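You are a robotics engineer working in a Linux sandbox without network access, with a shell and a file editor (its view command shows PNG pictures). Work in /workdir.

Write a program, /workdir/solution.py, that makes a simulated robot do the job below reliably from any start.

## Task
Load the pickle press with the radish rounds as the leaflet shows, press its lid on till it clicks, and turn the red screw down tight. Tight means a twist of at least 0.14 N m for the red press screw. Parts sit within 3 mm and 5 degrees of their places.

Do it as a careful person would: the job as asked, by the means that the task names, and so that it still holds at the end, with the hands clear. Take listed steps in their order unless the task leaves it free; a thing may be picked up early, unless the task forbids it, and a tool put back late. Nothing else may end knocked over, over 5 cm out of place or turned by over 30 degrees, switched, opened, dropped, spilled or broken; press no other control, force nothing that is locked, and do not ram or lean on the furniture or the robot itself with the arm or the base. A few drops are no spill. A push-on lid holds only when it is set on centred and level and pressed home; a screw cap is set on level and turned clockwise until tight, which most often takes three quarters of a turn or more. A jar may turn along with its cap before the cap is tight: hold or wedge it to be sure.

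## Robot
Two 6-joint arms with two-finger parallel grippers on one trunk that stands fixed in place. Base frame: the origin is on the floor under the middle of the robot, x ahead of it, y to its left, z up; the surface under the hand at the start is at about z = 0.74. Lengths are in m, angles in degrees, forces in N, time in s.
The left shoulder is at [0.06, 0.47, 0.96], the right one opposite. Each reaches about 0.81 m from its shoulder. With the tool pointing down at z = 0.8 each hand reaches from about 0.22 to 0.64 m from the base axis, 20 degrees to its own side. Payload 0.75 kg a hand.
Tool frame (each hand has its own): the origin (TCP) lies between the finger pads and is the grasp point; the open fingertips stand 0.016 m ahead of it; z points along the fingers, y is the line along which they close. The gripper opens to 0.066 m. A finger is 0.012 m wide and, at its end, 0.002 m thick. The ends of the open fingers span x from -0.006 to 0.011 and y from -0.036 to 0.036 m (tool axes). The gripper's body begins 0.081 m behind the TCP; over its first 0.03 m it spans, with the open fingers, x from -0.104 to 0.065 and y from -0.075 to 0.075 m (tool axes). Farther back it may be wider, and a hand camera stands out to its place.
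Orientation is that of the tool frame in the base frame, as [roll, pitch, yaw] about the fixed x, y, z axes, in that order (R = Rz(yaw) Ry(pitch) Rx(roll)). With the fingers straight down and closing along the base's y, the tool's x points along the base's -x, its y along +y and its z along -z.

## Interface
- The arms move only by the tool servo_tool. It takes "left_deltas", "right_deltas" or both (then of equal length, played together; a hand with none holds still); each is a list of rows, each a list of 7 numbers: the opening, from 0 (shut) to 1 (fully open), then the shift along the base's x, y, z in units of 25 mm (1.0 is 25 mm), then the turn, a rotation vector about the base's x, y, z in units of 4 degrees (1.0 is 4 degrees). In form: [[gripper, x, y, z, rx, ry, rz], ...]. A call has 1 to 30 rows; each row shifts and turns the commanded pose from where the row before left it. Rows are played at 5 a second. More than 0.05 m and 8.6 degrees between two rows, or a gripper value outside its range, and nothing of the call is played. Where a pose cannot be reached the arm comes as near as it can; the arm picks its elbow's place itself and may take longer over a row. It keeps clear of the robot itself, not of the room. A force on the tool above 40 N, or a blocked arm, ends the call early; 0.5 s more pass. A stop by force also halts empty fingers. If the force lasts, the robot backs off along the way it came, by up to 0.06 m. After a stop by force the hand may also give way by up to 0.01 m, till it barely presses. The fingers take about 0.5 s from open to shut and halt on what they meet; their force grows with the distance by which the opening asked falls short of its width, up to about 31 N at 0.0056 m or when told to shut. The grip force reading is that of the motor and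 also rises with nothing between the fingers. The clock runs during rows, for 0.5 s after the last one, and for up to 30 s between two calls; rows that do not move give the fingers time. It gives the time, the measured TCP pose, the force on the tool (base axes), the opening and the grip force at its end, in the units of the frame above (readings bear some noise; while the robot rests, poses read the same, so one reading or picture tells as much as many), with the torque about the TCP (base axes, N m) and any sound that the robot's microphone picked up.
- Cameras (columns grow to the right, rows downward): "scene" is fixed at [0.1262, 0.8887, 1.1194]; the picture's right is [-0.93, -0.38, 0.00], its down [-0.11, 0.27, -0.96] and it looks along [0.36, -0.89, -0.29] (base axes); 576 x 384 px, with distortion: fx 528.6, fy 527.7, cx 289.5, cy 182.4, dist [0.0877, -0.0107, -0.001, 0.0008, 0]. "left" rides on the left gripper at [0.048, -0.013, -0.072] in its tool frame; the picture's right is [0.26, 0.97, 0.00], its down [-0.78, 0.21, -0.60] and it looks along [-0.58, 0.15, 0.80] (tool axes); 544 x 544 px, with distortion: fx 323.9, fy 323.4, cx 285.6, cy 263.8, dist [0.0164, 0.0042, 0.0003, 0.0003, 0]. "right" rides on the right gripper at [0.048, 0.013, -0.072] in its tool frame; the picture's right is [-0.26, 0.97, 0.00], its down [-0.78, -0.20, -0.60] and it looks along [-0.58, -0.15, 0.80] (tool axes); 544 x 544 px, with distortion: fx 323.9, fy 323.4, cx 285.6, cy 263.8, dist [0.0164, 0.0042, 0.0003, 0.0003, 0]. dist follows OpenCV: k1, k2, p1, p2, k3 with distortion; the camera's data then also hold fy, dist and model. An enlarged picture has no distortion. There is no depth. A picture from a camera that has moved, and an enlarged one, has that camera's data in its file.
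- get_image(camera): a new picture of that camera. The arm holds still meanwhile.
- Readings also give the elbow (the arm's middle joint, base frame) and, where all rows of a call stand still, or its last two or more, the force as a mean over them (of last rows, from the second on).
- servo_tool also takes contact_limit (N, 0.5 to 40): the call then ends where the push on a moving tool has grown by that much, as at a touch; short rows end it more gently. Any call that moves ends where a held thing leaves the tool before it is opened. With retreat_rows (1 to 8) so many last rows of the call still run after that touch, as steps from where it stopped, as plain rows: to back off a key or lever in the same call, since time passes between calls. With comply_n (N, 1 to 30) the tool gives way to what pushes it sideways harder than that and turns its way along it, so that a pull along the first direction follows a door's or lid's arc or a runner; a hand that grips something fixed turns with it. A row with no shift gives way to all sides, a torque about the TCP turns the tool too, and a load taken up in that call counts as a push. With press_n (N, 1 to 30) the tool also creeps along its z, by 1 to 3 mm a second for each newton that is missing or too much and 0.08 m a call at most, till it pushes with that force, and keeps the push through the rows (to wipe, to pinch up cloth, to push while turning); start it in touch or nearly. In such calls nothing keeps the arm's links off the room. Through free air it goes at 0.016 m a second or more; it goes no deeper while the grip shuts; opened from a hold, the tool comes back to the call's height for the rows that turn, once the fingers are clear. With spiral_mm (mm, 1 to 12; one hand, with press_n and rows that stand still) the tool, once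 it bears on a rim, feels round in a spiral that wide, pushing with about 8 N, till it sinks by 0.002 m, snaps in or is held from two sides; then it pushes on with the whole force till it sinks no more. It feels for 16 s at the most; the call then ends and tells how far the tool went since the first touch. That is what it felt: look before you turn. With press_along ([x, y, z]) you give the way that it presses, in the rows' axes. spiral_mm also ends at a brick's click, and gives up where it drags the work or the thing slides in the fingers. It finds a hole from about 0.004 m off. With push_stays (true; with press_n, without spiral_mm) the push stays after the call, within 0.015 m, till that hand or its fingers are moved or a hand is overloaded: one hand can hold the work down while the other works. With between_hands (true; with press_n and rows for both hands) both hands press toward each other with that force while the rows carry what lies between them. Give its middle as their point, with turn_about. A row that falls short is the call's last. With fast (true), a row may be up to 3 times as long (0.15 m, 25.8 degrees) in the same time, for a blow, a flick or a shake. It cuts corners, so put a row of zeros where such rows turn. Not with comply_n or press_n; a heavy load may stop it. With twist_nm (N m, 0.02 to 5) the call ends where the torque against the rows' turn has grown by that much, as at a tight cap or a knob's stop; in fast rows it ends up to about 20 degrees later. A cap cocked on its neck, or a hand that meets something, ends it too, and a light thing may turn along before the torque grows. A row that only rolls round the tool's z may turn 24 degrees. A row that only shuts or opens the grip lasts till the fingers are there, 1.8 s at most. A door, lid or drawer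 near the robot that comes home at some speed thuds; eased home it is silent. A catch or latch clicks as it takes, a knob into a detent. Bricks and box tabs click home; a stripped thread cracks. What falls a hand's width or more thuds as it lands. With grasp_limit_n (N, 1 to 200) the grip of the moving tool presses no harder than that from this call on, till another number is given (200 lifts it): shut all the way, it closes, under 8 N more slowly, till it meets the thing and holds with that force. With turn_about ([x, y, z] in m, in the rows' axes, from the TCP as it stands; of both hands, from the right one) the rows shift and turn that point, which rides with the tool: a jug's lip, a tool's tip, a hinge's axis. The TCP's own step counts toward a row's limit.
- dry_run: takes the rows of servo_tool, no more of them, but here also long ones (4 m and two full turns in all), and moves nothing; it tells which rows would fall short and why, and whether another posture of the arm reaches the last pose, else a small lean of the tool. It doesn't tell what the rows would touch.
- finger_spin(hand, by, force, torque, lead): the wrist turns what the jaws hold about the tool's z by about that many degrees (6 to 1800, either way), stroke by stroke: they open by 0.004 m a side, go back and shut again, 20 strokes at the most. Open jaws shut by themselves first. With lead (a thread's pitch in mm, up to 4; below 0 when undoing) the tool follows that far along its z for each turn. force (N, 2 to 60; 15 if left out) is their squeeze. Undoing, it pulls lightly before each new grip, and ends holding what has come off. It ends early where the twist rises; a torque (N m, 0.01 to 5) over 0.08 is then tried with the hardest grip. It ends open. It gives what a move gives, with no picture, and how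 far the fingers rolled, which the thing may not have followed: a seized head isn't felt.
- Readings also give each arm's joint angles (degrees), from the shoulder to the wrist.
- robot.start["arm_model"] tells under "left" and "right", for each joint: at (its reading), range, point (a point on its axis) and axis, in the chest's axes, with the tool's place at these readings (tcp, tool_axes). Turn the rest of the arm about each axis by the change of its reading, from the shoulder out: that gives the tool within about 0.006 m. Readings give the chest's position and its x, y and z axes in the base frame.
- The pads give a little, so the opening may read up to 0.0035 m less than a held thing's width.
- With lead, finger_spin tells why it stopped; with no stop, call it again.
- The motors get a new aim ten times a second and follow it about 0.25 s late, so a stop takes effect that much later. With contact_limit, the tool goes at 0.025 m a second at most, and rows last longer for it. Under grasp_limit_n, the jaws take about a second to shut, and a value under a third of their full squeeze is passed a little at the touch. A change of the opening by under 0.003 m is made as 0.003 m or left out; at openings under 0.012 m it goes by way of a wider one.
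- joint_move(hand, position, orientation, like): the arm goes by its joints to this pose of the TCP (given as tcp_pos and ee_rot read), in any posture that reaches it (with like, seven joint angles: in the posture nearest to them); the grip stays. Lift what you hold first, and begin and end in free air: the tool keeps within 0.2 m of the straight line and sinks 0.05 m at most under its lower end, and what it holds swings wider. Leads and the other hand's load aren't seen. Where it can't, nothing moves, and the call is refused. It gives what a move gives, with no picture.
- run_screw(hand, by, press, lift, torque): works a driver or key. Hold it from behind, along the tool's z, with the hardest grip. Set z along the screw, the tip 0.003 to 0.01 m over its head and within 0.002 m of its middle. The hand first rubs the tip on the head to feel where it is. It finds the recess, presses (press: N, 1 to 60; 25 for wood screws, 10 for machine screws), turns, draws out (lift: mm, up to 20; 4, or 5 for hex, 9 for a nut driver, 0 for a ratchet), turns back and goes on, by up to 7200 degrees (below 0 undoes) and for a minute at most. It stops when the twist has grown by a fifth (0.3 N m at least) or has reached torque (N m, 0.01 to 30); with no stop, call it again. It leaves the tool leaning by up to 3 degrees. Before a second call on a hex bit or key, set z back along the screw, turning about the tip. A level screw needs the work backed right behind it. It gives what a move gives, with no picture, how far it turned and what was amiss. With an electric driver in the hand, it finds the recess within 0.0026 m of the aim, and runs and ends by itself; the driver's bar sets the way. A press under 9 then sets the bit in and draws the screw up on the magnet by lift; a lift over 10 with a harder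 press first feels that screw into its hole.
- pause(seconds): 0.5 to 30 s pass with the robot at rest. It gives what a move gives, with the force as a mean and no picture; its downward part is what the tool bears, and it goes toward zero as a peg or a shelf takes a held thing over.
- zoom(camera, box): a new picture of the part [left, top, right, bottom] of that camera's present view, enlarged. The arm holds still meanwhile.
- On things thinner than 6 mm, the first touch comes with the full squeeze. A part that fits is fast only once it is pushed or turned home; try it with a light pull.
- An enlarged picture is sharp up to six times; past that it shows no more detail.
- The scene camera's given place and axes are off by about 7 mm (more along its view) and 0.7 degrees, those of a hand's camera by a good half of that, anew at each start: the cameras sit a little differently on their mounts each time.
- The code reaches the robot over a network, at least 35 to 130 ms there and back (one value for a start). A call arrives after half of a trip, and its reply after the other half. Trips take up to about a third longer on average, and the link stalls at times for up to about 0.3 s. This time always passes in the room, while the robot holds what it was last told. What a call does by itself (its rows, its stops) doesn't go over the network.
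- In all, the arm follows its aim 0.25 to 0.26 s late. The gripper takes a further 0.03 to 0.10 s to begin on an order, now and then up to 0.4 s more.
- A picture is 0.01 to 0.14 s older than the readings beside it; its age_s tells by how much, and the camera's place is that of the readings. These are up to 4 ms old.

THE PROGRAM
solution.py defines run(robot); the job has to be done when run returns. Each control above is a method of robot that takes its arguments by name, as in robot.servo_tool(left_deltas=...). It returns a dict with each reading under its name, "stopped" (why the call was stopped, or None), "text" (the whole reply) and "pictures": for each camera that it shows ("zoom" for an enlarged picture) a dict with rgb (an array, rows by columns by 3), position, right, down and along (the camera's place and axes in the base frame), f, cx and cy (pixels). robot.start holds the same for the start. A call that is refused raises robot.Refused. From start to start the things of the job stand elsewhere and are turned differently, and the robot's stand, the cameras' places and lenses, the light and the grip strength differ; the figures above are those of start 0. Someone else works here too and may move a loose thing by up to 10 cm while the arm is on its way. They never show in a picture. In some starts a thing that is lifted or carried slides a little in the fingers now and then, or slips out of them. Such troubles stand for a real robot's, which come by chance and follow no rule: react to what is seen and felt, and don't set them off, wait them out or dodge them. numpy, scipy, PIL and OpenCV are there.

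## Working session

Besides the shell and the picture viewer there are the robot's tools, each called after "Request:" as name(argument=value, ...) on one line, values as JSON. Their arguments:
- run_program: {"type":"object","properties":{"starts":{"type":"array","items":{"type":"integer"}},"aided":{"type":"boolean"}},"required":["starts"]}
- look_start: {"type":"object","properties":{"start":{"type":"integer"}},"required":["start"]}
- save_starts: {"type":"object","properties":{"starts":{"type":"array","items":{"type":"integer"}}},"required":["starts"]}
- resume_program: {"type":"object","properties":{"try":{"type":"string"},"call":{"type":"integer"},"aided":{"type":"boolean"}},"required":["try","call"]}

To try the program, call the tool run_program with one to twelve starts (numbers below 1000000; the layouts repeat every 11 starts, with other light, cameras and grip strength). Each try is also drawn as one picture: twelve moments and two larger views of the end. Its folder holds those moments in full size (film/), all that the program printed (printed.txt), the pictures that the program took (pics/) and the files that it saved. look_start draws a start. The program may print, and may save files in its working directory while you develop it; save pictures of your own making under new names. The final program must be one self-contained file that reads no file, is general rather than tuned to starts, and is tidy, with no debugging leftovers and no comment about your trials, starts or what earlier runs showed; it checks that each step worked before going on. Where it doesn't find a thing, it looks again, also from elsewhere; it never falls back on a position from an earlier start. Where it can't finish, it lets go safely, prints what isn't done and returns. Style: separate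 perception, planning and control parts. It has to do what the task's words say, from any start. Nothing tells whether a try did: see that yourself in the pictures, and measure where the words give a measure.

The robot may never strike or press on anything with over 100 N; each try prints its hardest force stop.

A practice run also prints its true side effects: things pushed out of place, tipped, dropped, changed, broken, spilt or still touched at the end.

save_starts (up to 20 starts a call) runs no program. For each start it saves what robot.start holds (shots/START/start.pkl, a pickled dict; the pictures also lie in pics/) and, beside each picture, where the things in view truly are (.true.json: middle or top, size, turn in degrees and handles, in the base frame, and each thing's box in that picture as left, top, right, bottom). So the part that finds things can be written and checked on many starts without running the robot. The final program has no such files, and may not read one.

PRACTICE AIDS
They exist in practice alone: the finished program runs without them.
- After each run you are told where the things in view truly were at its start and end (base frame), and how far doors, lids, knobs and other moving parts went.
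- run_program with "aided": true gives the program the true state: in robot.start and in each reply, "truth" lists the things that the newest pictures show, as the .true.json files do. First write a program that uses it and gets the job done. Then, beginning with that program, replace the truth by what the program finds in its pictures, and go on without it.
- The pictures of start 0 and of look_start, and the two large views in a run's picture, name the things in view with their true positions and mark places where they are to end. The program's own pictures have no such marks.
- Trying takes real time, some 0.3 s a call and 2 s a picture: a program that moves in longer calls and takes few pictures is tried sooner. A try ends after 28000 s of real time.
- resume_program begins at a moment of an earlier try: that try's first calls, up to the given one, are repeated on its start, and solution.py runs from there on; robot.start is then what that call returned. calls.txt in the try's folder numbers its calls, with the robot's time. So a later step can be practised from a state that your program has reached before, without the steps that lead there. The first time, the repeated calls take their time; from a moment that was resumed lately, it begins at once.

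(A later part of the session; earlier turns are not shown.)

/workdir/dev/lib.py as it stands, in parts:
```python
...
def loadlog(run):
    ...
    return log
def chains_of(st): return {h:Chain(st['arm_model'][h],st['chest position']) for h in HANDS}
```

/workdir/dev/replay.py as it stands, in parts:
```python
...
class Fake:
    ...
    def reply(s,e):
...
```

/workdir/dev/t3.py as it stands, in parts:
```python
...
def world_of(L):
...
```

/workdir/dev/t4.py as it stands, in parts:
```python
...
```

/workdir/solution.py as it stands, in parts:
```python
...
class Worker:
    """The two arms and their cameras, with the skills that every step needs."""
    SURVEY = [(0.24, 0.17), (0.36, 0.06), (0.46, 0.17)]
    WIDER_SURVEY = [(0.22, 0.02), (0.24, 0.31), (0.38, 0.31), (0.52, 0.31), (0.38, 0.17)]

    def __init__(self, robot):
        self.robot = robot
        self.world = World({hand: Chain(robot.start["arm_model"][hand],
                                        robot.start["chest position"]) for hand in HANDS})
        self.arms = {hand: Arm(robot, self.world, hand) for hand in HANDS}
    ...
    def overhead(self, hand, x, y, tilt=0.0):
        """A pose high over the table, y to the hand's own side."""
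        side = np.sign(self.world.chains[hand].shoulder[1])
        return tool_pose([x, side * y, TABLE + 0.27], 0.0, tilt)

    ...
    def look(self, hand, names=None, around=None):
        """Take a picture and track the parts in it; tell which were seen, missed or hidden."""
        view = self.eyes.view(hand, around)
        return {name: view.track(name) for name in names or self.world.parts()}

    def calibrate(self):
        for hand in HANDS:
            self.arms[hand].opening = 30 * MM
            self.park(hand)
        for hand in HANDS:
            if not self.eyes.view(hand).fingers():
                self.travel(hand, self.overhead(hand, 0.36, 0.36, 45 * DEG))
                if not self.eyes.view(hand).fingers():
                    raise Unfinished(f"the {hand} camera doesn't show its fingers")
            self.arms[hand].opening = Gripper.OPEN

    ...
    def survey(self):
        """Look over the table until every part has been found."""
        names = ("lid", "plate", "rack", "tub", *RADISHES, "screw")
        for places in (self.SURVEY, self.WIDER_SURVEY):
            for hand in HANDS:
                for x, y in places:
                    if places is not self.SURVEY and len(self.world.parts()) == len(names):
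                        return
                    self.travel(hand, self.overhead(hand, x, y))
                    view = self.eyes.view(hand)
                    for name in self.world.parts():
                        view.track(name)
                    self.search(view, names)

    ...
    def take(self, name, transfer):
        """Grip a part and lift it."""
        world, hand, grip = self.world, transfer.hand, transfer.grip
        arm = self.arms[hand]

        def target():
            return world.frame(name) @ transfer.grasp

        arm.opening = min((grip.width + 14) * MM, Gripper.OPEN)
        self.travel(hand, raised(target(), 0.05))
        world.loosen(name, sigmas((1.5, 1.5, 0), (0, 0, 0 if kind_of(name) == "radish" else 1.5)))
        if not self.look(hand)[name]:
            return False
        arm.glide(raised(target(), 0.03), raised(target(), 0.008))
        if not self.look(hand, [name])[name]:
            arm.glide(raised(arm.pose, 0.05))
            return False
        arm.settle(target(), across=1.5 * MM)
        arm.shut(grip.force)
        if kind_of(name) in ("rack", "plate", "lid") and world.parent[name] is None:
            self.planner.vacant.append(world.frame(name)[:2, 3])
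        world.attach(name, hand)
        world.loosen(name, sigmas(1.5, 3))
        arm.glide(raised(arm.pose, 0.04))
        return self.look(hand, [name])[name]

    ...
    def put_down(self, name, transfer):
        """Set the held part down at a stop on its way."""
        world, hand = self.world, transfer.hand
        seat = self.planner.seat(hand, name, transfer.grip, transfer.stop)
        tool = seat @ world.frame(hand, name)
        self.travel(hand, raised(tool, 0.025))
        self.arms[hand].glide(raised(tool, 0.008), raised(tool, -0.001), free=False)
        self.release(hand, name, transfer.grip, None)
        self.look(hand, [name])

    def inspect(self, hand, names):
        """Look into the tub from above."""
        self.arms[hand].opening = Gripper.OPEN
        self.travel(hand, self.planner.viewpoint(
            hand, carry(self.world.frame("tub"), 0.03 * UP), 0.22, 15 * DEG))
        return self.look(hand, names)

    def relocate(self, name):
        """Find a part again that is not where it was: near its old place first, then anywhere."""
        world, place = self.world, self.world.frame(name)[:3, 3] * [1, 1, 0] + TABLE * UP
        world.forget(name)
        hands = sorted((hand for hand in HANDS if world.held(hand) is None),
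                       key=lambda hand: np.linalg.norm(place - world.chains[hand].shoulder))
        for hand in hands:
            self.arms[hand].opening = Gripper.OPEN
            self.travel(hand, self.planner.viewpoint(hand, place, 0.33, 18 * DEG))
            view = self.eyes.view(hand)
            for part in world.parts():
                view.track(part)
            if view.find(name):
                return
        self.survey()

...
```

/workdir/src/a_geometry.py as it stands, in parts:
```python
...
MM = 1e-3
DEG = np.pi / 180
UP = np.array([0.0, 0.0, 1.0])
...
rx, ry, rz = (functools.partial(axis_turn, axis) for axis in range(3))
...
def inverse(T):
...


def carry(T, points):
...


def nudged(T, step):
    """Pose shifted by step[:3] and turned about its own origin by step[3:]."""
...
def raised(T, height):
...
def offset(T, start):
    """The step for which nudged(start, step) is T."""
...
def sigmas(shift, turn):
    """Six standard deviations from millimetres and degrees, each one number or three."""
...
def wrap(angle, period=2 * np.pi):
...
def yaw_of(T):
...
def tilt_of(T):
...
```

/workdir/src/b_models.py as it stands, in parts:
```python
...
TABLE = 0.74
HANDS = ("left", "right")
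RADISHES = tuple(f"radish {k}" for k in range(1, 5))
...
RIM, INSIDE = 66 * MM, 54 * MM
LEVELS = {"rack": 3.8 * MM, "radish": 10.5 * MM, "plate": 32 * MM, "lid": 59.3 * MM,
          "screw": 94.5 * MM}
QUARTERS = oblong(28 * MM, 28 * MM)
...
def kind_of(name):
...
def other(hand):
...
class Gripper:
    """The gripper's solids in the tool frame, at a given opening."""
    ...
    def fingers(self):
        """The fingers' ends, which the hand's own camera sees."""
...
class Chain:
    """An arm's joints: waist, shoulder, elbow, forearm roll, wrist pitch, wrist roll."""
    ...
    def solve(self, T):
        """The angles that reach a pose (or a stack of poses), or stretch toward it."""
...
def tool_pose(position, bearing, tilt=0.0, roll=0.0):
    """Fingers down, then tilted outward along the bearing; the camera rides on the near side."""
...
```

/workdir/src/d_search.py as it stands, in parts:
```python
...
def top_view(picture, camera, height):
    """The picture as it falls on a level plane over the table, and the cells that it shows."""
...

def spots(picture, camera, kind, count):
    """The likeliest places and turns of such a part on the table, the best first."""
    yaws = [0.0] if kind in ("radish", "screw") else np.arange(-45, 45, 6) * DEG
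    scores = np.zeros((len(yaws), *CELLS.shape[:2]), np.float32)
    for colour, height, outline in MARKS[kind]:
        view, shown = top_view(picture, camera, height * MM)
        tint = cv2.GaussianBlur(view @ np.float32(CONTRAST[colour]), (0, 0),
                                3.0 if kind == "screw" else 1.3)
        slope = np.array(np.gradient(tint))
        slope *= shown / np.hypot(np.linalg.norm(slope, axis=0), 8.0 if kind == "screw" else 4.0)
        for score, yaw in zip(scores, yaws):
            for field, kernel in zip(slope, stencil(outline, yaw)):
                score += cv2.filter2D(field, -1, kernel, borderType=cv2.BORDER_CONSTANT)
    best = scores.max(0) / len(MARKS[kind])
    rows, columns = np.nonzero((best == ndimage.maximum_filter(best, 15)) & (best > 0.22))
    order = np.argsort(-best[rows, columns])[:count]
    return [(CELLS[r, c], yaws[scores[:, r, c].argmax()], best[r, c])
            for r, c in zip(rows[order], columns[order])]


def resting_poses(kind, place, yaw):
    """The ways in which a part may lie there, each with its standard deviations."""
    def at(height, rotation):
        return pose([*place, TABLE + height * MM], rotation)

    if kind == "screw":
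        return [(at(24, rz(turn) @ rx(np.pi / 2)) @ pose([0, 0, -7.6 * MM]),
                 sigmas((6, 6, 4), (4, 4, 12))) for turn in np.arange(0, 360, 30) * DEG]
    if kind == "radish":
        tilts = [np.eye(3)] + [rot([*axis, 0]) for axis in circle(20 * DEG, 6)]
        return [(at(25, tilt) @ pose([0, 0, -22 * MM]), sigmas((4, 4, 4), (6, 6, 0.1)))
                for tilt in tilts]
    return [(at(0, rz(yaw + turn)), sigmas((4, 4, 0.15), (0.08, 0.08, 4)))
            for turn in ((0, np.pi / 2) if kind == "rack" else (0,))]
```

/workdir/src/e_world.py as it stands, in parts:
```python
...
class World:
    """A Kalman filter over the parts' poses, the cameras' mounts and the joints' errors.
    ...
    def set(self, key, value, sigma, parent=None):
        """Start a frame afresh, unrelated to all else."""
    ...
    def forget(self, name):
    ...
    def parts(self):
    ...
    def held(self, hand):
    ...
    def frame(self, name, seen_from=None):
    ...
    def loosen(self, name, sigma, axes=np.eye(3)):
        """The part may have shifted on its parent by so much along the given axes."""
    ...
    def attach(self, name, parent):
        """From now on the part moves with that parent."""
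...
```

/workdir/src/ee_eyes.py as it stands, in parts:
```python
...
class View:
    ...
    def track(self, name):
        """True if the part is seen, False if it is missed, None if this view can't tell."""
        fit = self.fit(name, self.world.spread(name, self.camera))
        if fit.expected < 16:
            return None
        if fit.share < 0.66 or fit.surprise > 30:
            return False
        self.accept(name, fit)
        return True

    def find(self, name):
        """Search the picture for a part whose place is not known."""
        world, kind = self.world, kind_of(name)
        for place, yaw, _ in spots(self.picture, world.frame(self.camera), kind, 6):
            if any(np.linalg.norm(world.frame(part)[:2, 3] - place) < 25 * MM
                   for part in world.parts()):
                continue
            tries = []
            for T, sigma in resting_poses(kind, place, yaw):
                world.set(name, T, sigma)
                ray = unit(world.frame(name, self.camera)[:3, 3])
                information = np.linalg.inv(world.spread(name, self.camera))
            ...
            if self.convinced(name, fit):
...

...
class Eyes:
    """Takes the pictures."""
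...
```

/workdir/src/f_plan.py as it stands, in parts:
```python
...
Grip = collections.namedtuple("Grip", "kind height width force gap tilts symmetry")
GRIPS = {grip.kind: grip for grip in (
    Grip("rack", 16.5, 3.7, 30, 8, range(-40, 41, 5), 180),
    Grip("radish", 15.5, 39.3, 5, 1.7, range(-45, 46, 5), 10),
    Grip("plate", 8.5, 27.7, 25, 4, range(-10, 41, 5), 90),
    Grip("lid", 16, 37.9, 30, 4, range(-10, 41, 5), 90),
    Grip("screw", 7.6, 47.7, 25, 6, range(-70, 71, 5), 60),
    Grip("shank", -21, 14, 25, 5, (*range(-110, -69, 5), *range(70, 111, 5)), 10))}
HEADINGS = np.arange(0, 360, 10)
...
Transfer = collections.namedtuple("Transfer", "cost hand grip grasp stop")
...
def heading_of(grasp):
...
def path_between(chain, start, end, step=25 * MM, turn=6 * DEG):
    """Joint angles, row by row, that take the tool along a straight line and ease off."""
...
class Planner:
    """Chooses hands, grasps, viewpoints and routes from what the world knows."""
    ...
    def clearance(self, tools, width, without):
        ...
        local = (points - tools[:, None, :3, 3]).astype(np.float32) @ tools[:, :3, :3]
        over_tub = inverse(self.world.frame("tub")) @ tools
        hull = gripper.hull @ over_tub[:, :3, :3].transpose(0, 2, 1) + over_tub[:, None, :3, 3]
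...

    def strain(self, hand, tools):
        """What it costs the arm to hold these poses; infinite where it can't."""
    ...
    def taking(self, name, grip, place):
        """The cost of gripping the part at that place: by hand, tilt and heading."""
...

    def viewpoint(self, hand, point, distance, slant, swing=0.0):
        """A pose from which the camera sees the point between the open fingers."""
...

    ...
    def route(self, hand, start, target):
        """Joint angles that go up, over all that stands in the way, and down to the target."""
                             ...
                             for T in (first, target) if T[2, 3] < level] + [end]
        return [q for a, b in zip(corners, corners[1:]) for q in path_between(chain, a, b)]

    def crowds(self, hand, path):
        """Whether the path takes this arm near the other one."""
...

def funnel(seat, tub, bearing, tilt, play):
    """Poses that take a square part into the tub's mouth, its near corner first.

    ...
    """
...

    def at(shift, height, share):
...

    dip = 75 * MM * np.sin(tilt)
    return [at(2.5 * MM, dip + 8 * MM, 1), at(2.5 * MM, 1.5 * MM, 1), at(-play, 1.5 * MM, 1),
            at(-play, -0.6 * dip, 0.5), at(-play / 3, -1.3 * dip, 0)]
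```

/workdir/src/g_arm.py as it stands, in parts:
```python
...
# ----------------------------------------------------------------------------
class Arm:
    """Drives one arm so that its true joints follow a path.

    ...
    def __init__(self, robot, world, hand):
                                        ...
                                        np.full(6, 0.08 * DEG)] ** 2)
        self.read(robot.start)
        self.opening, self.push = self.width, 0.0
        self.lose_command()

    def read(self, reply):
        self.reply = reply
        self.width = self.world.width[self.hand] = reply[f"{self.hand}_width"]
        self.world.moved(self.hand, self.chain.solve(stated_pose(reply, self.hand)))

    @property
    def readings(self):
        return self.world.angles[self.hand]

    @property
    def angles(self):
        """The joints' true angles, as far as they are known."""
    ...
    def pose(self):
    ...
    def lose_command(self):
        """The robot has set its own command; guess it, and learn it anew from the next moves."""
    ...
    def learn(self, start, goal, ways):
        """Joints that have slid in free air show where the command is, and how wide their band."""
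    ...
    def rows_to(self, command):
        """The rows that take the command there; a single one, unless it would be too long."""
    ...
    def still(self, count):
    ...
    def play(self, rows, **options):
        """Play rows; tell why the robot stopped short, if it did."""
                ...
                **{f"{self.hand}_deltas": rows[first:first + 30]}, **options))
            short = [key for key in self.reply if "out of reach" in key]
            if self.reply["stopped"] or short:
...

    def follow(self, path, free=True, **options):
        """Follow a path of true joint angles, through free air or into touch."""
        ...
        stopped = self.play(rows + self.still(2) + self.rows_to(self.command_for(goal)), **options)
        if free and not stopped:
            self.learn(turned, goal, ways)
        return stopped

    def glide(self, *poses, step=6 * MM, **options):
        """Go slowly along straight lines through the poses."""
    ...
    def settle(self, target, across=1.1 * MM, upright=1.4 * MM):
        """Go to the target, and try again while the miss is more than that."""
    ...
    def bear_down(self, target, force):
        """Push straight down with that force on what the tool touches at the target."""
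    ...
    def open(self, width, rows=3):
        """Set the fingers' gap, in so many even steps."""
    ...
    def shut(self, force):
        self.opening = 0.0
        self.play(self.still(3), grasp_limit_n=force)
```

```bash
cd /workdir
python3 - <<'E'
def sub(p,a,b,n=1):
    s=open(p).read(); assert a in s,(p,a); open(p,'w').write(s.replace(a,b) if n==0 else s.replace(a,b,n))
sub('src/b_models.py','"screw": 94.5 * MM}','"screw": 106.5 * MM}\nSCREW_HOME = 95.8 * MM')
# finding at another level
sub('src/d_search.py','def spots(picture, camera, kind, count):\n    """The likeliest places and turns of such a part on the table, the best first."""','def spots(picture, camera, kind, level):\n    """The likeliest places and turns of such a part at that level, the best first."""')
sub('src/d_search.py','top_view(picture, camera, height * MM)','top_view(picture, camera, level + height * MM)')
sub('src/d_search.py','[:count]','[:6]')
sub('src/d_search.py','def resting_poses(kind, place, yaw):','def resting_poses(kind, place, yaw, level=0.0):')
sub('src/d_search.py','TABLE + height * MM], rotation)','TABLE + level + height * MM], rotation)')
sub('src/ee_eyes.py','def find(self, name):','def find(self, name, level=0.0):')
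sub('src/ee_eyes.py','kind, 6):','kind, level):')
sub('src/ee_eyes.py','''< 25 * MM
                   for part in world.parts()):''','''< 25 * MM
                   for part in world.parts() if kind_of(part) == kind):''')
sub('src/ee_eyes.py','resting_poses(kind, place, yaw):','resting_poses(kind, place, yaw, level):')
sub('src/ee_eyes.py','fit.share < 0.66 or','fit.share < (0.55 if name == "screw" else 0.66) or')
sub('src/ee_eyes.py','''    def find(self''','''    def retrack(self, name, sigma):
        """Track a part; if it is missed, allow that it has shifted by so much."""
        seen = self.track(name)
        if seen is False:
            before = self.world.covariance.copy()
            self.world.loosen(name, sigma)
            seen = self.track(name)
            if not seen:
                self.world.covariance = before
        return seen

    def find(self''')
sub('src/f_plan.py','(*range(-110, -69, 5), *range(70, 111, 5))','(*range(-135, -74, 5), *range(75, 136, 5))')
sub('src/f_plan.py','''    def viewpoint(self''','''    def pointing(self, point, width, without, tilts=(0,)):
        """The hand and the pose that best put the fingertips on a point."""
        options = []
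        for hand in HANDS:
            bearing = self.world.chains[hand].bearing(point)
            tools = np.array([tool_pose(point, bearing, tilt * DEG, roll * DEG) @ pose(-Gripper.TIP)
                              for tilt in tilts for roll in range(-90, 91, 15)])
            cost = self.cost(hand, tools, width, without) + 0.01 * np.abs(
                self.world.chains[hand].solve(tools)[:, 5])
            options.append((cost.min(), hand, tools[cost.argmin()]))
        cost, hand, tool = min(options, key=lambda option: option[0])
        return (hand, tool) if np.isfinite(cost) else (None, None)

    def viewpoint(self''')
sub('src/g_arm.py','class Arm:','''class Setback(Exception):
    """A step went wrong in a way that another try may mend."""


class Unfinished(Exception):
    """The job can't go on."""


class Arm:''')
sub('src/g_arm.py','''            short = [key''','''            self.heard = self.heard or self.reply.get("heard")
            short = [key''')
sub('src/g_arm.py','self.opening, self.push = self.width, 0.0','self.opening, self.push, self.heard = self.width, 0.0, None')
sub('src/g_arm.py','''                self.lose_command()
                return self.reply["stopped"] or short[0]
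        return None
''','''                self.lose_command()
                self.check_load()
                return self.reply["stopped"] or short[0]
        self.check_load()
        return None

    def check_load(self):
        name = self.world.held(self.hand)
        if name and self.width < 0.5 * self.gripped:
            self.world.attach(name, None)
            raise Setback(f"the {name} slipped out of the fingers")
''')
sub('src/g_arm.py','''        if free and not stopped:
            self.learn(turned, goal, ways)
        return stopped
''','''        if free and stopped:
            raise Setback(f"the {self.hand} arm was stopped: {stopped}")
        if free:
            self.learn(turned, goal, ways)
        return stopped
''')
sub('src/g_arm.py','''        self.play(self.still(3), grasp_limit_n=force)
''','''        self.play(self.still(3), grasp_limit_n=force)
        self.gripped = self.width

    def roll(self, angle, step, **options):
        """Turn the wrist alone, so far a row; a positive angle is clockwise from above."""
        count = int(np.ceil(abs(angle) / step))
        stopped = self.play([row for _ in range(count) for row in self.rows_to(
            self.command + np.r_[np.zeros(5), angle / count])] + self.still(2), **options)
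        if options:
            self.lose_command()
        return stopped
''')
sub('src/g_arm.py','''        self.opening, self.push, self.heard = self.width, 0.0, None
''','''        self.opening, self.gripped, self.push, self.heard = self.width, 0.0, 0.0, None
''')
sub('src/g_arm.py','''        self.read(robot.start)
''','''        self.read(robot.start)
''')
E
cat > src/h_job.py <<'E'
# ----------------------------------------------------------------------------
# Control, part 2: looking, taking and setting down
# ----------------------------------------------------------------------------
class Worker:
    """The two arms and their cameras, with the skills that every step needs."""
    SURVEY = [(0.24, 0.17), (0.36, 0.06), (0.46, 0.17)]
    WIDER_SURVEY = [(0.22, 0.02), (0.24, 0.31), (0.38, 0.31), (0.52, 0.31), (0.38, 0.17)]
    PARTS = ("lid", "plate", "rack", "tub", *RADISHES, "screw")
    SLID, PUSHED = sigmas(4, 8), sigmas((5, 5, 0), (0, 0, 4))

    def __init__(self, robot):
        self.world = World({hand: Chain(robot.start["arm_model"][hand],
                                        robot.start["chest position"]) for hand in HANDS})
        self.arms = {hand: Arm(robot, self.world, hand) for hand in HANDS}
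        self.eyes = Eyes(robot, self.world)
        self.planner = Planner(self.world)

    def overhead(self, hand, x, y, tilt=0.0):
        """A pose high over the table, y to the hand's own side."""
        side = np.sign(self.world.chains[hand].shoulder[1])
        return tool_pose([x, side * y, TABLE + 0.27], 0.0, tilt)

    def travel(self, hand, target):
        arm = self.arms[hand]
        path = self.planner.route(hand, arm.angles, target)
        if self.planner.crowds(hand, path):
            self.park(other(hand))
        arm.follow(path)

    def park(self, hand):
        arm = self.arms[hand]
        arm.follow(self.planner.route(hand, arm.angles, self.overhead(hand, 0.27, 0.42, 30 * DEG)))

    def look(self, hand, names=None, around=None):
        """Take a picture and track the parts in it; tell which were seen, missed or hidden."""
        view = self.eyes.view(hand, around)
        return {name: view.retrack(name, self.SLID) if self.world.parent[name] in HANDS
                else view.track(name) for name in names or self.world.parts()}

    def calibrate(self):
        for hand in HANDS:
            self.arms[hand].opening = 30 * MM
            self.park(hand)
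        for hand in HANDS:
            if not self.eyes.view(hand).fingers():
                self.travel(hand, self.overhead(hand, 0.36, 0.36, 45 * DEG))
                if not self.eyes.view(hand).fingers():
                    raise Unfinished(f"the {hand} camera doesn't show its fingers")
            self.arms[hand].opening = Gripper.OPEN

    def missing(self):
        return [name for name in self.PARTS if name not in self.world.value]

    def search(self, hand, target):
        """Look from there, and search the picture for the parts that are missing."""
        self.arms[hand].opening = Gripper.OPEN
        self.travel(hand, target)
        view = self.eyes.view(hand)
        for name in self.world.parts():
            view.track(name)
        for _, group in itertools.groupby(self.missing(), kind_of):
            for name in group:
                if not view.find(name):
                    break

    def survey(self):
        """Look over the table until every part has been found."""
        free = [hand for hand in HANDS if not self.world.held(hand)]
        for places in (self.SURVEY, self.WIDER_SURVEY):
            for hand, place in itertools.product(free, places):
                if places is self.SURVEY or self.missing():
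                    self.search(hand, self.overhead(hand, *place))
        if self.missing():
            raise Unfinished(f"can't find the {', '.join(self.missing())}")

    def nearest_free(self, point):
        return sorted((hand for hand in HANDS if not self.world.held(hand)),
                      key=lambda hand: np.linalg.norm(point - self.world.chains[hand].shoulder))

    def relocate(self, name):
        """Find a part again that is not where it was: near its old place first, then anywhere."""
        place = np.r_[self.world.frame(name)[:2, 3], TABLE]
        self.world.forget(name)
        for hand in self.nearest_free(place):
            self.search(hand, self.planner.viewpoint(hand, place, 0.33, 18 * DEG))
            if not self.missing():
                return
        self.survey()

    def relocate_tub(self):
        """Find the tub again, by its lid once that is on; what it holds has gone with it."""
        world, before = self.world, self.world.frame("tub")
        inside = {name: world.value[name] for name in world.parts() if world.parent[name] == "tub"}
        sign, level = ("lid", LEVELS["lid"]) if "lid" in inside else ("tub", 0.0)
        world.forget("tub")
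        for hand, slant in itertools.product(self.nearest_free(before[:3, 3]), (18, 35, 5)):
            self.arms[hand].opening = Gripper.OPEN
            self.travel(hand, self.planner.viewpoint(hand, before[:3, 3], 0.36, slant * DEG))
            if self.eyes.view(hand).find(sign, level):
                found = world.frame(sign)
                turn = wrap(yaw_of(found) - yaw_of(before), np.pi / 2)
                world.set("tub", pose([*found[:2, 3], TABLE], rz(turn) @ before[:3, :3]),
                          sigmas((2, 2, 0.15), (0.08, 0.08, 1)))
                for name, T in inside.items():
                    world.set(name, T, sigmas(0.7, 0.7), "tub")
                self.look(hand)
                return
        raise Unfinished("can't find the tub any more")

    def watch(self, hand, names):
        """Let the other hand's camera see the tub and what is done there."""
        arm = self.arms[other(hand)]
        post = self.planner.viewpoint(arm.hand, carry(self.world.frame("tub"), RIM * UP),
                                      0.37, 48 * DEG)
        if np.linalg.norm(offset(post, arm.pose)[:3]) > 0.02:
            arm.opening = Gripper.OPEN
            arm.follow(self.planner.route(arm.hand, arm.angles, post))
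        return self.look(arm.hand, names, around=names[0])

    def hover(self, hand, target):
        """Go to a pose over the tub, and make sure that the tub is there; target tells the pose."""
        world = self.world
        sign = "lid" if world.parent["lid"] == "tub" else "tub"
        for _ in range(3):
            self.travel(hand, target())
            world.loosen("tub", sigmas((1, 1, 0), (0, 0, 0.7)))
            if world.held(hand):
                world.loosen(world.held(hand), sigmas(0.7, 1.5))
            if self.look(hand)[sign] or self.watch(hand, [sign])[sign]:
                return
            world.loosen("tub", self.PUSHED)
            if not self.watch(hand, [sign])[sign]:
                self.park(hand)
                self.relocate_tub()
        raise Unfinished("the tub doesn't stay in sight")

    def inspect(self, hand, names):
        """Look into the tub from above."""
        self.arms[hand].opening = Gripper.OPEN
        self.hover(hand, lambda: self.planner.viewpoint(
            hand, carry(self.world.frame("tub"), 0.03 * UP), 0.22, 15 * DEG))
        return self.look(hand, names)

    def take(self, name, transfer):
        """Grip a part and lift it."""
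        world, hand, grip = self.world, transfer.hand, transfer.grip
        arm = self.arms[hand]

        def target():
            return world.frame(name) @ transfer.grasp

        arm.opening = min((grip.width + 14) * MM, Gripper.OPEN)
        self.travel(hand, raised(target(), 0.05))
        world.loosen(name, sigmas((1.5, 1.5, 0), (0, 0, 0 if grip.kind == "radish" else 1.5)))
        if not self.look(hand)[name]:
            raise Setback(f"the {name} is not where it was")
        arm.glide(raised(target(), 0.03), raised(target(), 0.008))
        if self.look(hand, [name])[name] is False:
            raise Setback(f"the {name} is not between the fingers")
        arm.settle(target(), across=1.5 * MM)
        arm.shut(grip.force)
        if abs(arm.width / MM - grip.width + 1.5) > 1.5 + 0.12 * grip.width:
            raise Setback(f"the fingers didn't close on the {name}")
        if grip.kind in ("rack", "plate", "lid") and world.parent[name] is None:
            self.planner.vacant.append(world.frame(name)[:2, 3])
        world.attach(name, hand)
        world.loosen(name, sigmas(1.5, 3))
        arm.glide(raised(arm.pose, 0.04))
        self.look(hand, [name])

    def release(self, hand, name, grip, parent):
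        arm = self.arms[hand]
        self.world.attach(name, parent)
        arm.open(arm.gripped + (1.3 + 2 * grip.gap) * MM)
        arm.glide(raised(arm.pose, 0.06))

    def put_down(self, name, transfer):
        """Set the held part down at a stop on its way."""
        world, arm = self.world, self.arms[transfer.hand]

        def tool():
            seat = self.planner.seat(arm.hand, name, transfer.grip, transfer.stop)
            return (transfer.stop if seat is None else seat) @ world.frame(arm.hand, name)

        self.travel(arm.hand, raised(tool(), 0.025))
        self.look(arm.hand)
        arm.glide(raised(tool(), 0.008), tool(), free=False)
        self.release(arm.hand, name, transfer.grip, None)
        world.loosen(name, sigmas(2, 4))
        if not self.look(arm.hand, [name])[name]:
            self.relocate(name)

    def fetch(self, name, goal):
        """Get the part into a hand, in a grip that suits its goal in the tub."""
        for _ in range(3):
            transfer = self.planner.transfer(
                name, self.planner.arriving(name, self.world.frame("tub") @ goal))
            if not np.isfinite(transfer.cost):
                raise Unfinished(f"no hand can bring the {name} to its place")
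            self.take(name, transfer)
            if transfer.stop is None:
                return transfer
            self.put_down(name, transfer)
        raise Unfinished(f"the {name} doesn't come to lie so that it can be taken")

    def seat(self, name, transfer, goal):
        """The held part's pose in the tub that suits its grip."""
        tub = self.world.frame("tub")
        seat = self.planner.seat(transfer.hand, name, transfer.grip, tub @ goal)
        if seat is None:
            raise Setback(f"the {name} sits badly in the fingers")
        return inverse(tub) @ seat

    def let_go(self):
        """Put down what the hands hold, open them and lift them clear."""
        for hand, arm in self.arms.items():
            name = self.world.held(hand)
            if arm.push:
                arm.bear_down(arm.pose, 0.0)
            if name:
                grip = GRIPS[kind_of(name)]
                stops = self.planner.stops(name)
                stop = min(stops, key=lambda T: self.planner.strain(
                    hand, T @ self.world.frame(hand, name)))
                self.put_down(name, Transfer(0.0, hand, grip, None, stop))
            elif arm.pose[2, 3] < TABLE + 0.14:
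                arm.open(max(arm.width + 6 * MM, arm.opening))
                arm.glide(raised(arm.pose, 0.06), free=False)
E
cat > src/i_steps.py <<'E'
# ----------------------------------------------------------------------------
# Control, part 3: the steps of the job
# ----------------------------------------------------------------------------
class Job(Worker):
    """The leaflet's steps, each with its check."""
    DROP = 5 * MM
    RUNNING_TWIST, TIGHT_TWIST = 0.12, 0.25

    def steps(self):
        return [("find the parts", self.prepare),
                ("put the rack in", lambda: self.repeat(self.insert, "rack")),
                ("lay the radish rounds on it", self.load_rounds),
                ("put the plate on them", lambda: self.repeat(self.insert, "plate")),
                ("set the lid on", lambda: self.repeat(self.insert, "lid")),
                ("press the lid on", lambda: self.repeat(self.press_lid, "lid")),
                ("stand the screw in the lid", lambda: self.repeat(self.stand_screw, "screw")),
                ("turn the screw tight", lambda: self.repeat(self.tighten, "screw"))]

    def prepare(self):
        self.calibrate()
        self.survey()

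    def repeat(self, step, name, *arguments):
        """Try a step; after a setback, let go, find the part again and try anew."""
        for _ in range(6):
            try:
                return step(name, *arguments)
            except Setback as setback:
                print(f"{setback}; trying again")
                self.recover(name)
        raise Unfinished(f"too much went wrong with the {name}")

    def recover(self, name):
        for _ in range(3):
            try:
                self.let_go()
                if name not in self.world.value:
                    self.survey()
                elif self.world.parent[name] is None:
                    self.relocate(name)
                return
            except Setback as setback:
                print(f"{setback}; trying again")

    def insert(self, name):
        """Lower one of the square parts into the tub's mouth."""
        world = self.world
        turn = yaw_of(world.frame(name, "tub"))
        goal = pose(LEVELS[name] * UP, rz(turn - wrap(turn, np.pi / 2)))
        transfer = self.fetch(name, goal)
        hand, arm = transfer.hand, self.arms[transfer.hand]
        seat = self.seat(name, transfer, goal)

        def way():
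            tub = world.frame("tub")
            poses = funnel(tub @ seat, tub, arm.chain.bearing(tub[:3, 3]),
                           (4 if name == "lid" else 8) * DEG)
            return [T @ world.frame(hand, name) for T in poses]

        for _ in range(3):
            self.hover(hand, lambda: raised(way()[0], 0.025))
            self.watch(hand, ["tub", name])
            arm.glide(way()[0])
            self.watch(hand, ["tub", name])
            self.look(hand, [name, "tub"])
            arm.glide(way()[1], step=3 * MM, free=False)
            arm.glide(*way()[2:5], step=2 * MM, free=False)
            if self.follows(arm, way()[4], 4 * MM):
                arm.glide(way()[5], step=3 * MM, free=False)
                world.loosen(name, sigmas(1, 2))
                self.look(hand, [name])
                if self.rests(name, seat, 3.5 * MM, 3 * DEG):
                    break
            arm.glide(raised(arm.pose, 0.02), free=False)
        else:
            raise Setback(f"the {name} doesn't go into the tub")
        self.release(hand, name, transfer.grip, "tub")
        world.set(name, seat, sigmas(1, 1), "tub")
        if self.inspect(hand, [name])[name] is False or not self.rests(name, seat, 3 * MM, 3 * DEG):
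            world.attach(name, None)
            raise Setback(f"the {name} doesn't lie level in the tub")

    def follows(self, arm, target, slack):
        """Whether the hand has come down to the target."""
        return offset(arm.pose, target)[2] < slack

    def rests(self, name, seat, slack, tilt):
        """Whether the part is level and as deep in the tub as its seat."""
        T = self.world.frame(name, "tub")
        return abs(T[2, 3] - seat[2, 3]) < slack and tilt_of(T) < tilt

    def place_of(self, quarter):
        """A round's place in the tub; the rack has a little play there."""
        return pose([*(quarter + self.world.frame("rack", "tub")[:2, 3] / 2), LEVELS["radish"]])

    def load_rounds(self):
        rounds, places = list(RADISHES), [self.place_of(quarter) for quarter in QUARTERS]
        while rounds:
            index, place = self.planner.next_round(rounds, [
                self.world.frame("tub") @ raised(place, self.DROP) for place in places])
            self.repeat(self.lay_round, rounds.pop(index), places.pop(place))

    def lay_round(self, name, place):
        world = self.world
        if world.parent[name] is None:
            transfer = self.fetch(name, raised(place, self.DROP))
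            hand, arm = transfer.hand, self.arms[transfer.hand]

            def tool(height):
                return raised(world.frame("tub") @ seat @ world.frame(hand, name), height)

            seat = self.seat(name, transfer, raised(place, self.DROP))
            self.hover(hand, lambda: tool(0.07))
            seat = self.seat(name, transfer, raised(place, self.DROP))
            arm.glide(tool(0.05), tool(0.022))
            self.look(hand)
            arm.glide(tool(0.012), tool(0.0), step=3 * MM)
            world.loosen(name, sigmas(0.7, 2))
            self.look(hand)
            arm.settle(tool(0.0), across=0.9 * MM)
            self.release(hand, name, transfer.grip, "tub")
            world.set(name, place, sigmas((2.5, 2.5, 0.5), (1, 1, 0.1)), "tub")
        for _ in range(4):
            if not self.inspect(self.nearest_free(world.frame(name)[:3, 3])[0], [name])[name]:
                world.attach(name, None)
                raise Setback(f"the {name} doesn't lie flat in its quarter")
            if np.linalg.norm(offset(world.frame(name, "tub"), place)[:2]) < 1.7 * MM:
                return
            self.drag(name, place)
        raise Setback(f"the {name} is still off its place")

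    def drag(self, name, place):
        """Slide a round to its place, with the fingertips resting on its top."""
        world, width = self.world, 14 * MM
        hand, tool = self.planner.pointing(carry(world.frame(name), 22 * MM * UP), width, name,
                                           tilts=range(0, 26, 5))
        if hand is None:
            raise Unfinished(f"no hand can straighten the {name}")
        arm, tool = self.arms[hand], inverse(world.frame("tub")) @ tool
        arm.opening = width
        self.hover(hand, lambda: raised(world.frame("tub") @ tool, 0.05))
        arm.glide(raised(world.frame("tub") @ tool, 0.004))
        arm.bear_down(world.frame("tub") @ tool, 4.0)
        for _ in range(4):
            miss = offset(world.frame("tub") @ place, world.frame(name)) * [1, 1, 0, 0, 0, 0]
            if np.linalg.norm(miss) < 0.8 * MM:
                break
            arm.glide(nudged(arm.pose, miss), free=False)
            world.loosen(name, sigmas((2, 2, 0), 0))
            if not self.look(hand)[name]:
                break
        arm.bear_down(arm.pose, 0.0)
        arm.glide(raised(arm.pose, 0.05))
        world.loosen(name, sigmas((1.5, 1.5, 0), 0))

    def press_lid(self, name):
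        """Press beside the lid's boss with both fingertips, harder and harder, till it clicks."""
        world, width = self.world, 52 * MM
        hand, tool = self.planner.pointing(carry(world.frame(name), 11.9 * MM * UP), width, name,
                                           tilts=range(0, 21, 5))
        if hand is None:
            raise Unfinished("no hand can press on the lid")
        arm, tool = self.arms[hand], inverse(world.frame("tub")) @ tool
        arm.opening = width
        self.hover(hand, lambda: raised(world.frame("tub") @ tool, 0.035))
        tool = world.frame("tub") @ tool
        arm.settle(raised(tool, 0.003))
        arm.heard = None
        for force in range(12, 45, 4):
            if arm.bear_down(tool, force) or arm.heard:
                break
        clicked = arm.heard
        arm.bear_down(tool, 0.0)
        arm.glide(raised(tool, 0.04))
        if not clicked:
            raise Setback("the lid didn't click")

    def screw_pose(self, height):
        return pose([*self.world.frame("lid", "tub")[:2, 3], height])

    def stand_screw(self, name):
        """Set the screw into the lid's hole, where it stands on its thread."""
        world, goal = self.world, self.screw_pose(LEVELS[name])
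        transfer = self.fetch(name, goal)
        hand, arm = transfer.hand, self.arms[transfer.hand]

        def tool(height):
            return raised(world.frame("tub") @ seat @ world.frame(hand, name), height)

        for _ in range(3):
            seat = self.seat(name, transfer, goal)
            self.hover(hand, lambda: tool(0.053))
            seat = self.seat(name, transfer, self.screw_pose(LEVELS[name]))
            arm.glide(tool(0.032))
            self.watch(hand, [name, "lid"])
            self.look(hand)
            arm.settle(tool(0.031))
            arm.glide(tool(0.019), step=2 * MM, free=False)
            if self.follows(arm, tool(0.019), 3.5 * MM):
                arm.glide(tool(0.001), step=3 * MM, free=False)
                world.loosen(name, sigmas(1, 3))
                self.look(hand, [name])
                if self.rests(name, seat, 5 * MM, 6 * DEG):
                    break
            arm.glide(raised(arm.pose, 0.03), free=False)
        else:
            raise Setback("the screw doesn't go into the lid")
        self.release(hand, name, transfer.grip, "tub")
        world.set(name, self.screw_pose(LEVELS[name]) @ pose(rotation=rz(yaw_of(
            world.frame(name, "tub")))), sigmas((0.4, 0.4, 1), (0.7, 0.7, 6)), "tub")
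        if not self.inspect(hand, [name])[name]:
            world.attach(name, None)
            raise Setback("the screw doesn't stand in the lid")

    def tighten(self, name):
        """Turn the screw down stroke by stroke. Bearing down on it holds the tub on the table."""
        world = self.world
        hand, _ = self.planner.pointing(world.frame(name)[:3, 3], Gripper.OPEN, name)
        if hand is None:
            raise Unfinished("no hand can turn the screw")
        arm = self.arms[hand]

        def grasp():
            return self.planner.knob_grasp(hand)

        arm.opening = Gripper.OPEN
        self.hover(hand, lambda: raised(grasp(), 0.025))
        for _ in range(16):
            arm.glide(raised(grasp(), 0.002))
            arm.settle(grasp())
            arm.shut(200)
            if abs(arm.width - 45 * MM) > 4 * MM:
                raise Setback("the fingers didn't close on the screw's knob")
            start = arm.angles[5]
            arm.bear_down(grasp(), 20.0)
            tight = False
            if arm.roll(155 * DEG - start, 7 * DEG, twist_nm=self.RUNNING_TWIST):
                arm.bear_down(arm.pose, 20.0)
                tight = arm.roll(min(40 * DEG, 172 * DEG - arm.angles[5]), 0.6 * DEG,
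                                 twist_nm=self.TIGHT_TWIST)
            turned = arm.angles[5] - start
            arm.bear_down(arm.pose, 0.0)
            arm.open(Gripper.OPEN)
            world.value[name] = world.value[name] @ pose(-turned / 2 / np.pi * 1.8 * MM * UP,
                                                         rz(-turned))
            world.loosen(name, sigmas((0, 0, 0.5), (0, 0, 5)))
            world.loosen("tub", sigmas((2, 2, 0), (0, 0, 3)))
            arm.glide(raised(arm.pose, 0.012))
            arm.roll(-(arm.angles[5] + 130 * DEG), 7.5 * DEG)
            seen = self.look(hand, ["lid", name])
            if not all(seen.values()):
                raise Setback("the screw or the lid is not where it was")
            if tight and abs(world.frame(name, "tub")[2, 3] - SCREW_HOME) < 2.5 * MM:
                return
        raise Unfinished("the screw doesn't get tight")


def run(robot):
    job = Job(robot)
    steps = job.steps()
    try:
        while steps:
            steps[0][1]()
            steps.pop(0)
    except (Unfinished, Setback, robot.Refused) as trouble:
        print(f"Stopped: {trouble}. Not done: {'; '.join(title for title, _ in steps)}.")
    else:
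        print("The press is loaded, its lid has clicked and the screw is tight.")
    try:
        job.let_go()
        for hand in HANDS:
            job.park(hand)
    except (Unfinished, Setback, robot.Refused) as trouble:
        print(f"The hands may not be clear: {trouble}.")
E
python3 - <<'E'
def sub(p,a,b,n=1):
    s=open(p).read(); assert a in s,(p,a); open(p,'w').write(s.replace(a,b,n))
sub('src/f_plan.py','def funnel(seat, tub, bearing, tilt, play):','def funnel(seat, tub, bearing, tilt):')
sub('src/f_plan.py','''    dip = 75 * MM * np.sin(tilt)
    return [at(2.5 * MM, dip + 8 * MM, 1), at(2.5 * MM, 1.5 * MM, 1), at(-play, 1.5 * MM, 1),
            at(-play, -0.6 * dip, 0.5), at(-play / 3, -1.3 * dip, 0)]''','''    dip, aside, against = 75 * MM * np.sin(tilt), 3 * MM, -1.3 * MM
    return [at(aside, dip + 8 * MM, 1), at(aside, 1.5 * MM, 1), at(against, 1.5 * MM, 1),
            at(against, -0.6 * dip, 0.5), at(against / 3, -1.2 * dip, 0), raised(seat, -0.5 * MM)]''')
sub('src/f_plan.py','''    def pointing(self''','''    def next_round(self, rounds, goals):
        """Share the goals out among the rounds, and tell the hardest pair, which goes first."""
        arriving = [self.arriving(rounds[0], goal) for goal in goals]
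        costs = np.minimum([[self.transfer(name, a).cost for a in arriving] for name in rounds], 99)
        rows = range(len(rounds))
        best = min(itertools.permutations(rows), key=lambda order: costs[rows, order].sum())
        index = int(costs[rows, best].argmax())
        return index, best[index]

    def knob_grasp(self, hand):
        """The grip from above on two of the knob's lobes that leaves the wrist a long stroke."""
        screw = self.world.frame("screw")
        middle = carry(screw, 11 * MM * UP)
        bearing, roll = self.world.chains[hand].bearing(middle), -130 * DEG
        heading = heading_of(inverse(screw) @ tool_pose(middle, bearing, 0.0, roll))
        return tool_pose(middle, bearing, 0.0, roll + wrap(heading - 30 * DEG, 60 * DEG))

    def pointing(self''')
sub('src/f_plan.py','''        return [q for a, b in zip(corners, corners[1:]) for q in path_between(chain, a, b)]''','''        return [q for a, b in zip(corners, corners[1:]) for q in path_between(chain, a, b)] or [end]''')
sub('src/f_plan.py','''        over_tub = inverse(self.world.frame("tub")) @ tools''','''        over_tub = inverse(self.world.frame("tub")) @ tools''')
E
python3 - <<'E'
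exec(open('/workdir/dev/lib.py').read())
st=loadlog('runs/018_start0')[0]; ch=chains_of(st)['left']; c=np.array([.44,.08,.85])
print(ch.solve(tool_pose(c,ch.bearing(c),0,-130*DEG))/DEG)
E
python3 dev/t4.py
```

```text
[ -45.76   45.12   60.11    0.     74.76 -130.  ]
0: 5.9l tilt 90 head -90 vert 0 incl -0 q [-23.  61.  45.  -0.  74. -17.] | [0.31 0.1 ] 3.4l tilt 45 head -90 vert 45 incl -0 q [-71.  57.  67.  32.  90.  39.] |  1.0s
1: 6.7r tilt 90 head 120 vert 30 incl -30 q [ 36.  58.  57.  -5.  35. -81.] | [ 0.3  -0.04] 3.3l tilt 45 head -90 vert 45 incl -0 q [-81.  53.  74.  55.  59.  67.] |  0.9s
2: 3.4r tilt 50 head 90 vert 40 incl 0 q [ 25.  57.  63.  46.  38. -75.] |  0.2s
3: infl tilt 70 head -0 vert 90 incl 90 q [-41.  73.  68. 150.  54. -72.] |  1.1s
4: 3.4r tilt 50 head 90 vert 40 incl 0 q [ 36.  52.  73. -52.  41.  91.] |  0.3s
5: infl tilt 70 head -0 vert 90 incl 90 q [-63.  90.  21.  86. 101. -21.] |  1.1s
6: 5.8r tilt 90 head 90 vert 0 incl 0 q [39. 39. 87. -0. 54. 50.] | [ 0.3  -0.04] 3.3l tilt 45 head -90 vert 45 incl -0 q [-81.  53.  74.  55.  59.  67.] |  0.9s
7: infl tilt 70 head -0 vert 90 incl 90 q [ -42.   84.   21.  -51.  156. -138.] |  0.8s
8: 3.5l tilt 55 head 90 vert 35 incl 0 q [-29.  61.  53. -25.  37.  42.] |  0.2s
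9: 6.3l tilt 80 head 80 vert 14 incl 10 q [-44.  61.  45.  -6.  61.  68.] | [0.45 0.29] 3.5l tilt 45 head -90 vert 45 incl -0 q [ -4.  37. 111. -64.  52. -43.] |  1.0s
10: 5.9l tilt 90 head -90 vert 0 incl -0 q [-20.  57.  54.  -0.  69.  11.] | [0.31 0.11] 3.4l tilt 45 head -90 vert 45 incl -0 q [-71.  55.  71.  32.  88.  38.] |  0.7s
```

```bash
cd /workdir && export OMP_NUM_THREADS=1; cat > dev/t5.py <<'E'
exec(open('/workdir/dev/t3.py').read().split("if __name__=='__main__':\n  for L")[0])
for L in (3,5,7):
    w=world_of(L); pl=Planner(w); tub=w.frame('tub')
    for n in ('rack','plate','lid'): pl.vacant.append(w.frame(n)[:2,3]); w.value[n]=tub@pose(LEVELS[n]*UP)
    for n in RADISHES: w.forget(n)
    S=w.frame('screw'); print(L,S[:3,3],'knob dir',S[:3,2],[ (h,round(w.chains[h].bearing(S[:3,3])/DEG),round(np.linalg.norm((S[:3,3]-w.chains[h].shoulder)[:2]),3)) for h in HANDS])
    for kind,ht,wd in (('screw',7.6,47.7),('shank',-21,14)):
        g=Grip('shank',ht,wd,25,5,range(20,161,10),10); c=pl.taking('screw',g,S)
        for hi,h in enumerate(HANDS):
            if np.isfinite(c[hi]).any(): print('  ',kind,h,[(t,int(HEADINGS[c[hi,i].argmin()]),round(c[hi,i].min(),1)) for i,t in enumerate(g.tilts) if np.isfinite(c[hi,i].min())])
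E
python3 dev/t5.py
```

```text
3 [0.64 0.08 0.76] knob dir [-0.05  1.    0.  ] [('left', -34, np.float64(0.696)), ('right', 44, np.float64(0.798))]
   screw left [(50, 250, np.float64(5.4)), (60, 250, np.float64(5.2))]
   shank left [(50, 240, np.float64(2.9)), (60, 240, np.float64(2.4))]
5 [ 0.55 -0.02  0.76] knob dir [-0.86  0.52  0.  ] [('left', -45, np.float64(0.693)), ('right', 43, np.float64(0.661))]
7 [ 0.64 -0.15  0.76] knob dir [-0.07 -1.    0.  ] [('left', -47, np.float64(0.851)), ('right', 29, np.float64(0.666))]
   screw right [(50, 280, np.float64(1.5)), (60, 280, np.float64(1.1)), (70, 290, np.float64(4.6)), (80, 290, np.float64(4.1))]
```

```bash
cd /workdir && export OMP_NUM_THREADS=1; sed -i 's/range(20,161,10),10)/(*range(-150,-19,10),*range(20,151,10)),10)/; s/round(c\[hi,i\].min(),1)/float(round(c[hi,i].min(),1))/' dev/t5.py; python3 dev/t5.py; python3 tmp/mont.py tmp/m.png 3 0.75 shots/3/pics/000_scene.png shots/5/pics/000_scene.png shots/7/pics/000_scene.png
```

```text
3 [0.64 0.08 0.76] knob dir [-0.05  1.    0.  ] [('left', -34, np.float64(0.696)), ('right', 44, np.float64(0.798))]
   screw left [(-60, 70, 4.9), (-50, 70, 5.5), (50, 250, 5.4), (60, 250, 5.2)]
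   shank left [(-60, 60, 2.2), (-50, 60, 3.0), (50, 240, 2.9), (60, 240, 2.4)]
5 [ 0.55 -0.02  0.76] knob dir [-0.86  0.52  0.  ] [('left', -45, np.float64(0.693)), ('right', 43, np.float64(0.661))]
7 [ 0.64 -0.15  0.76] knob dir [-0.07 -1.    0.  ] [('left', -47, np.float64(0.851)), ('right', 29, np.float64(0.666))]
   screw right [(-80, 110, 3.6), (-70, 110, 4.3), (-60, 100, 1.0), (-50, 100, 1.5), (-40, 110, 6.2), (50, 280, 1.5), (60, 280, 1.1), (70, 290, 4.6), (80, 290, 4.1)]
   shank right [(-40, 110, 4.5)]
```

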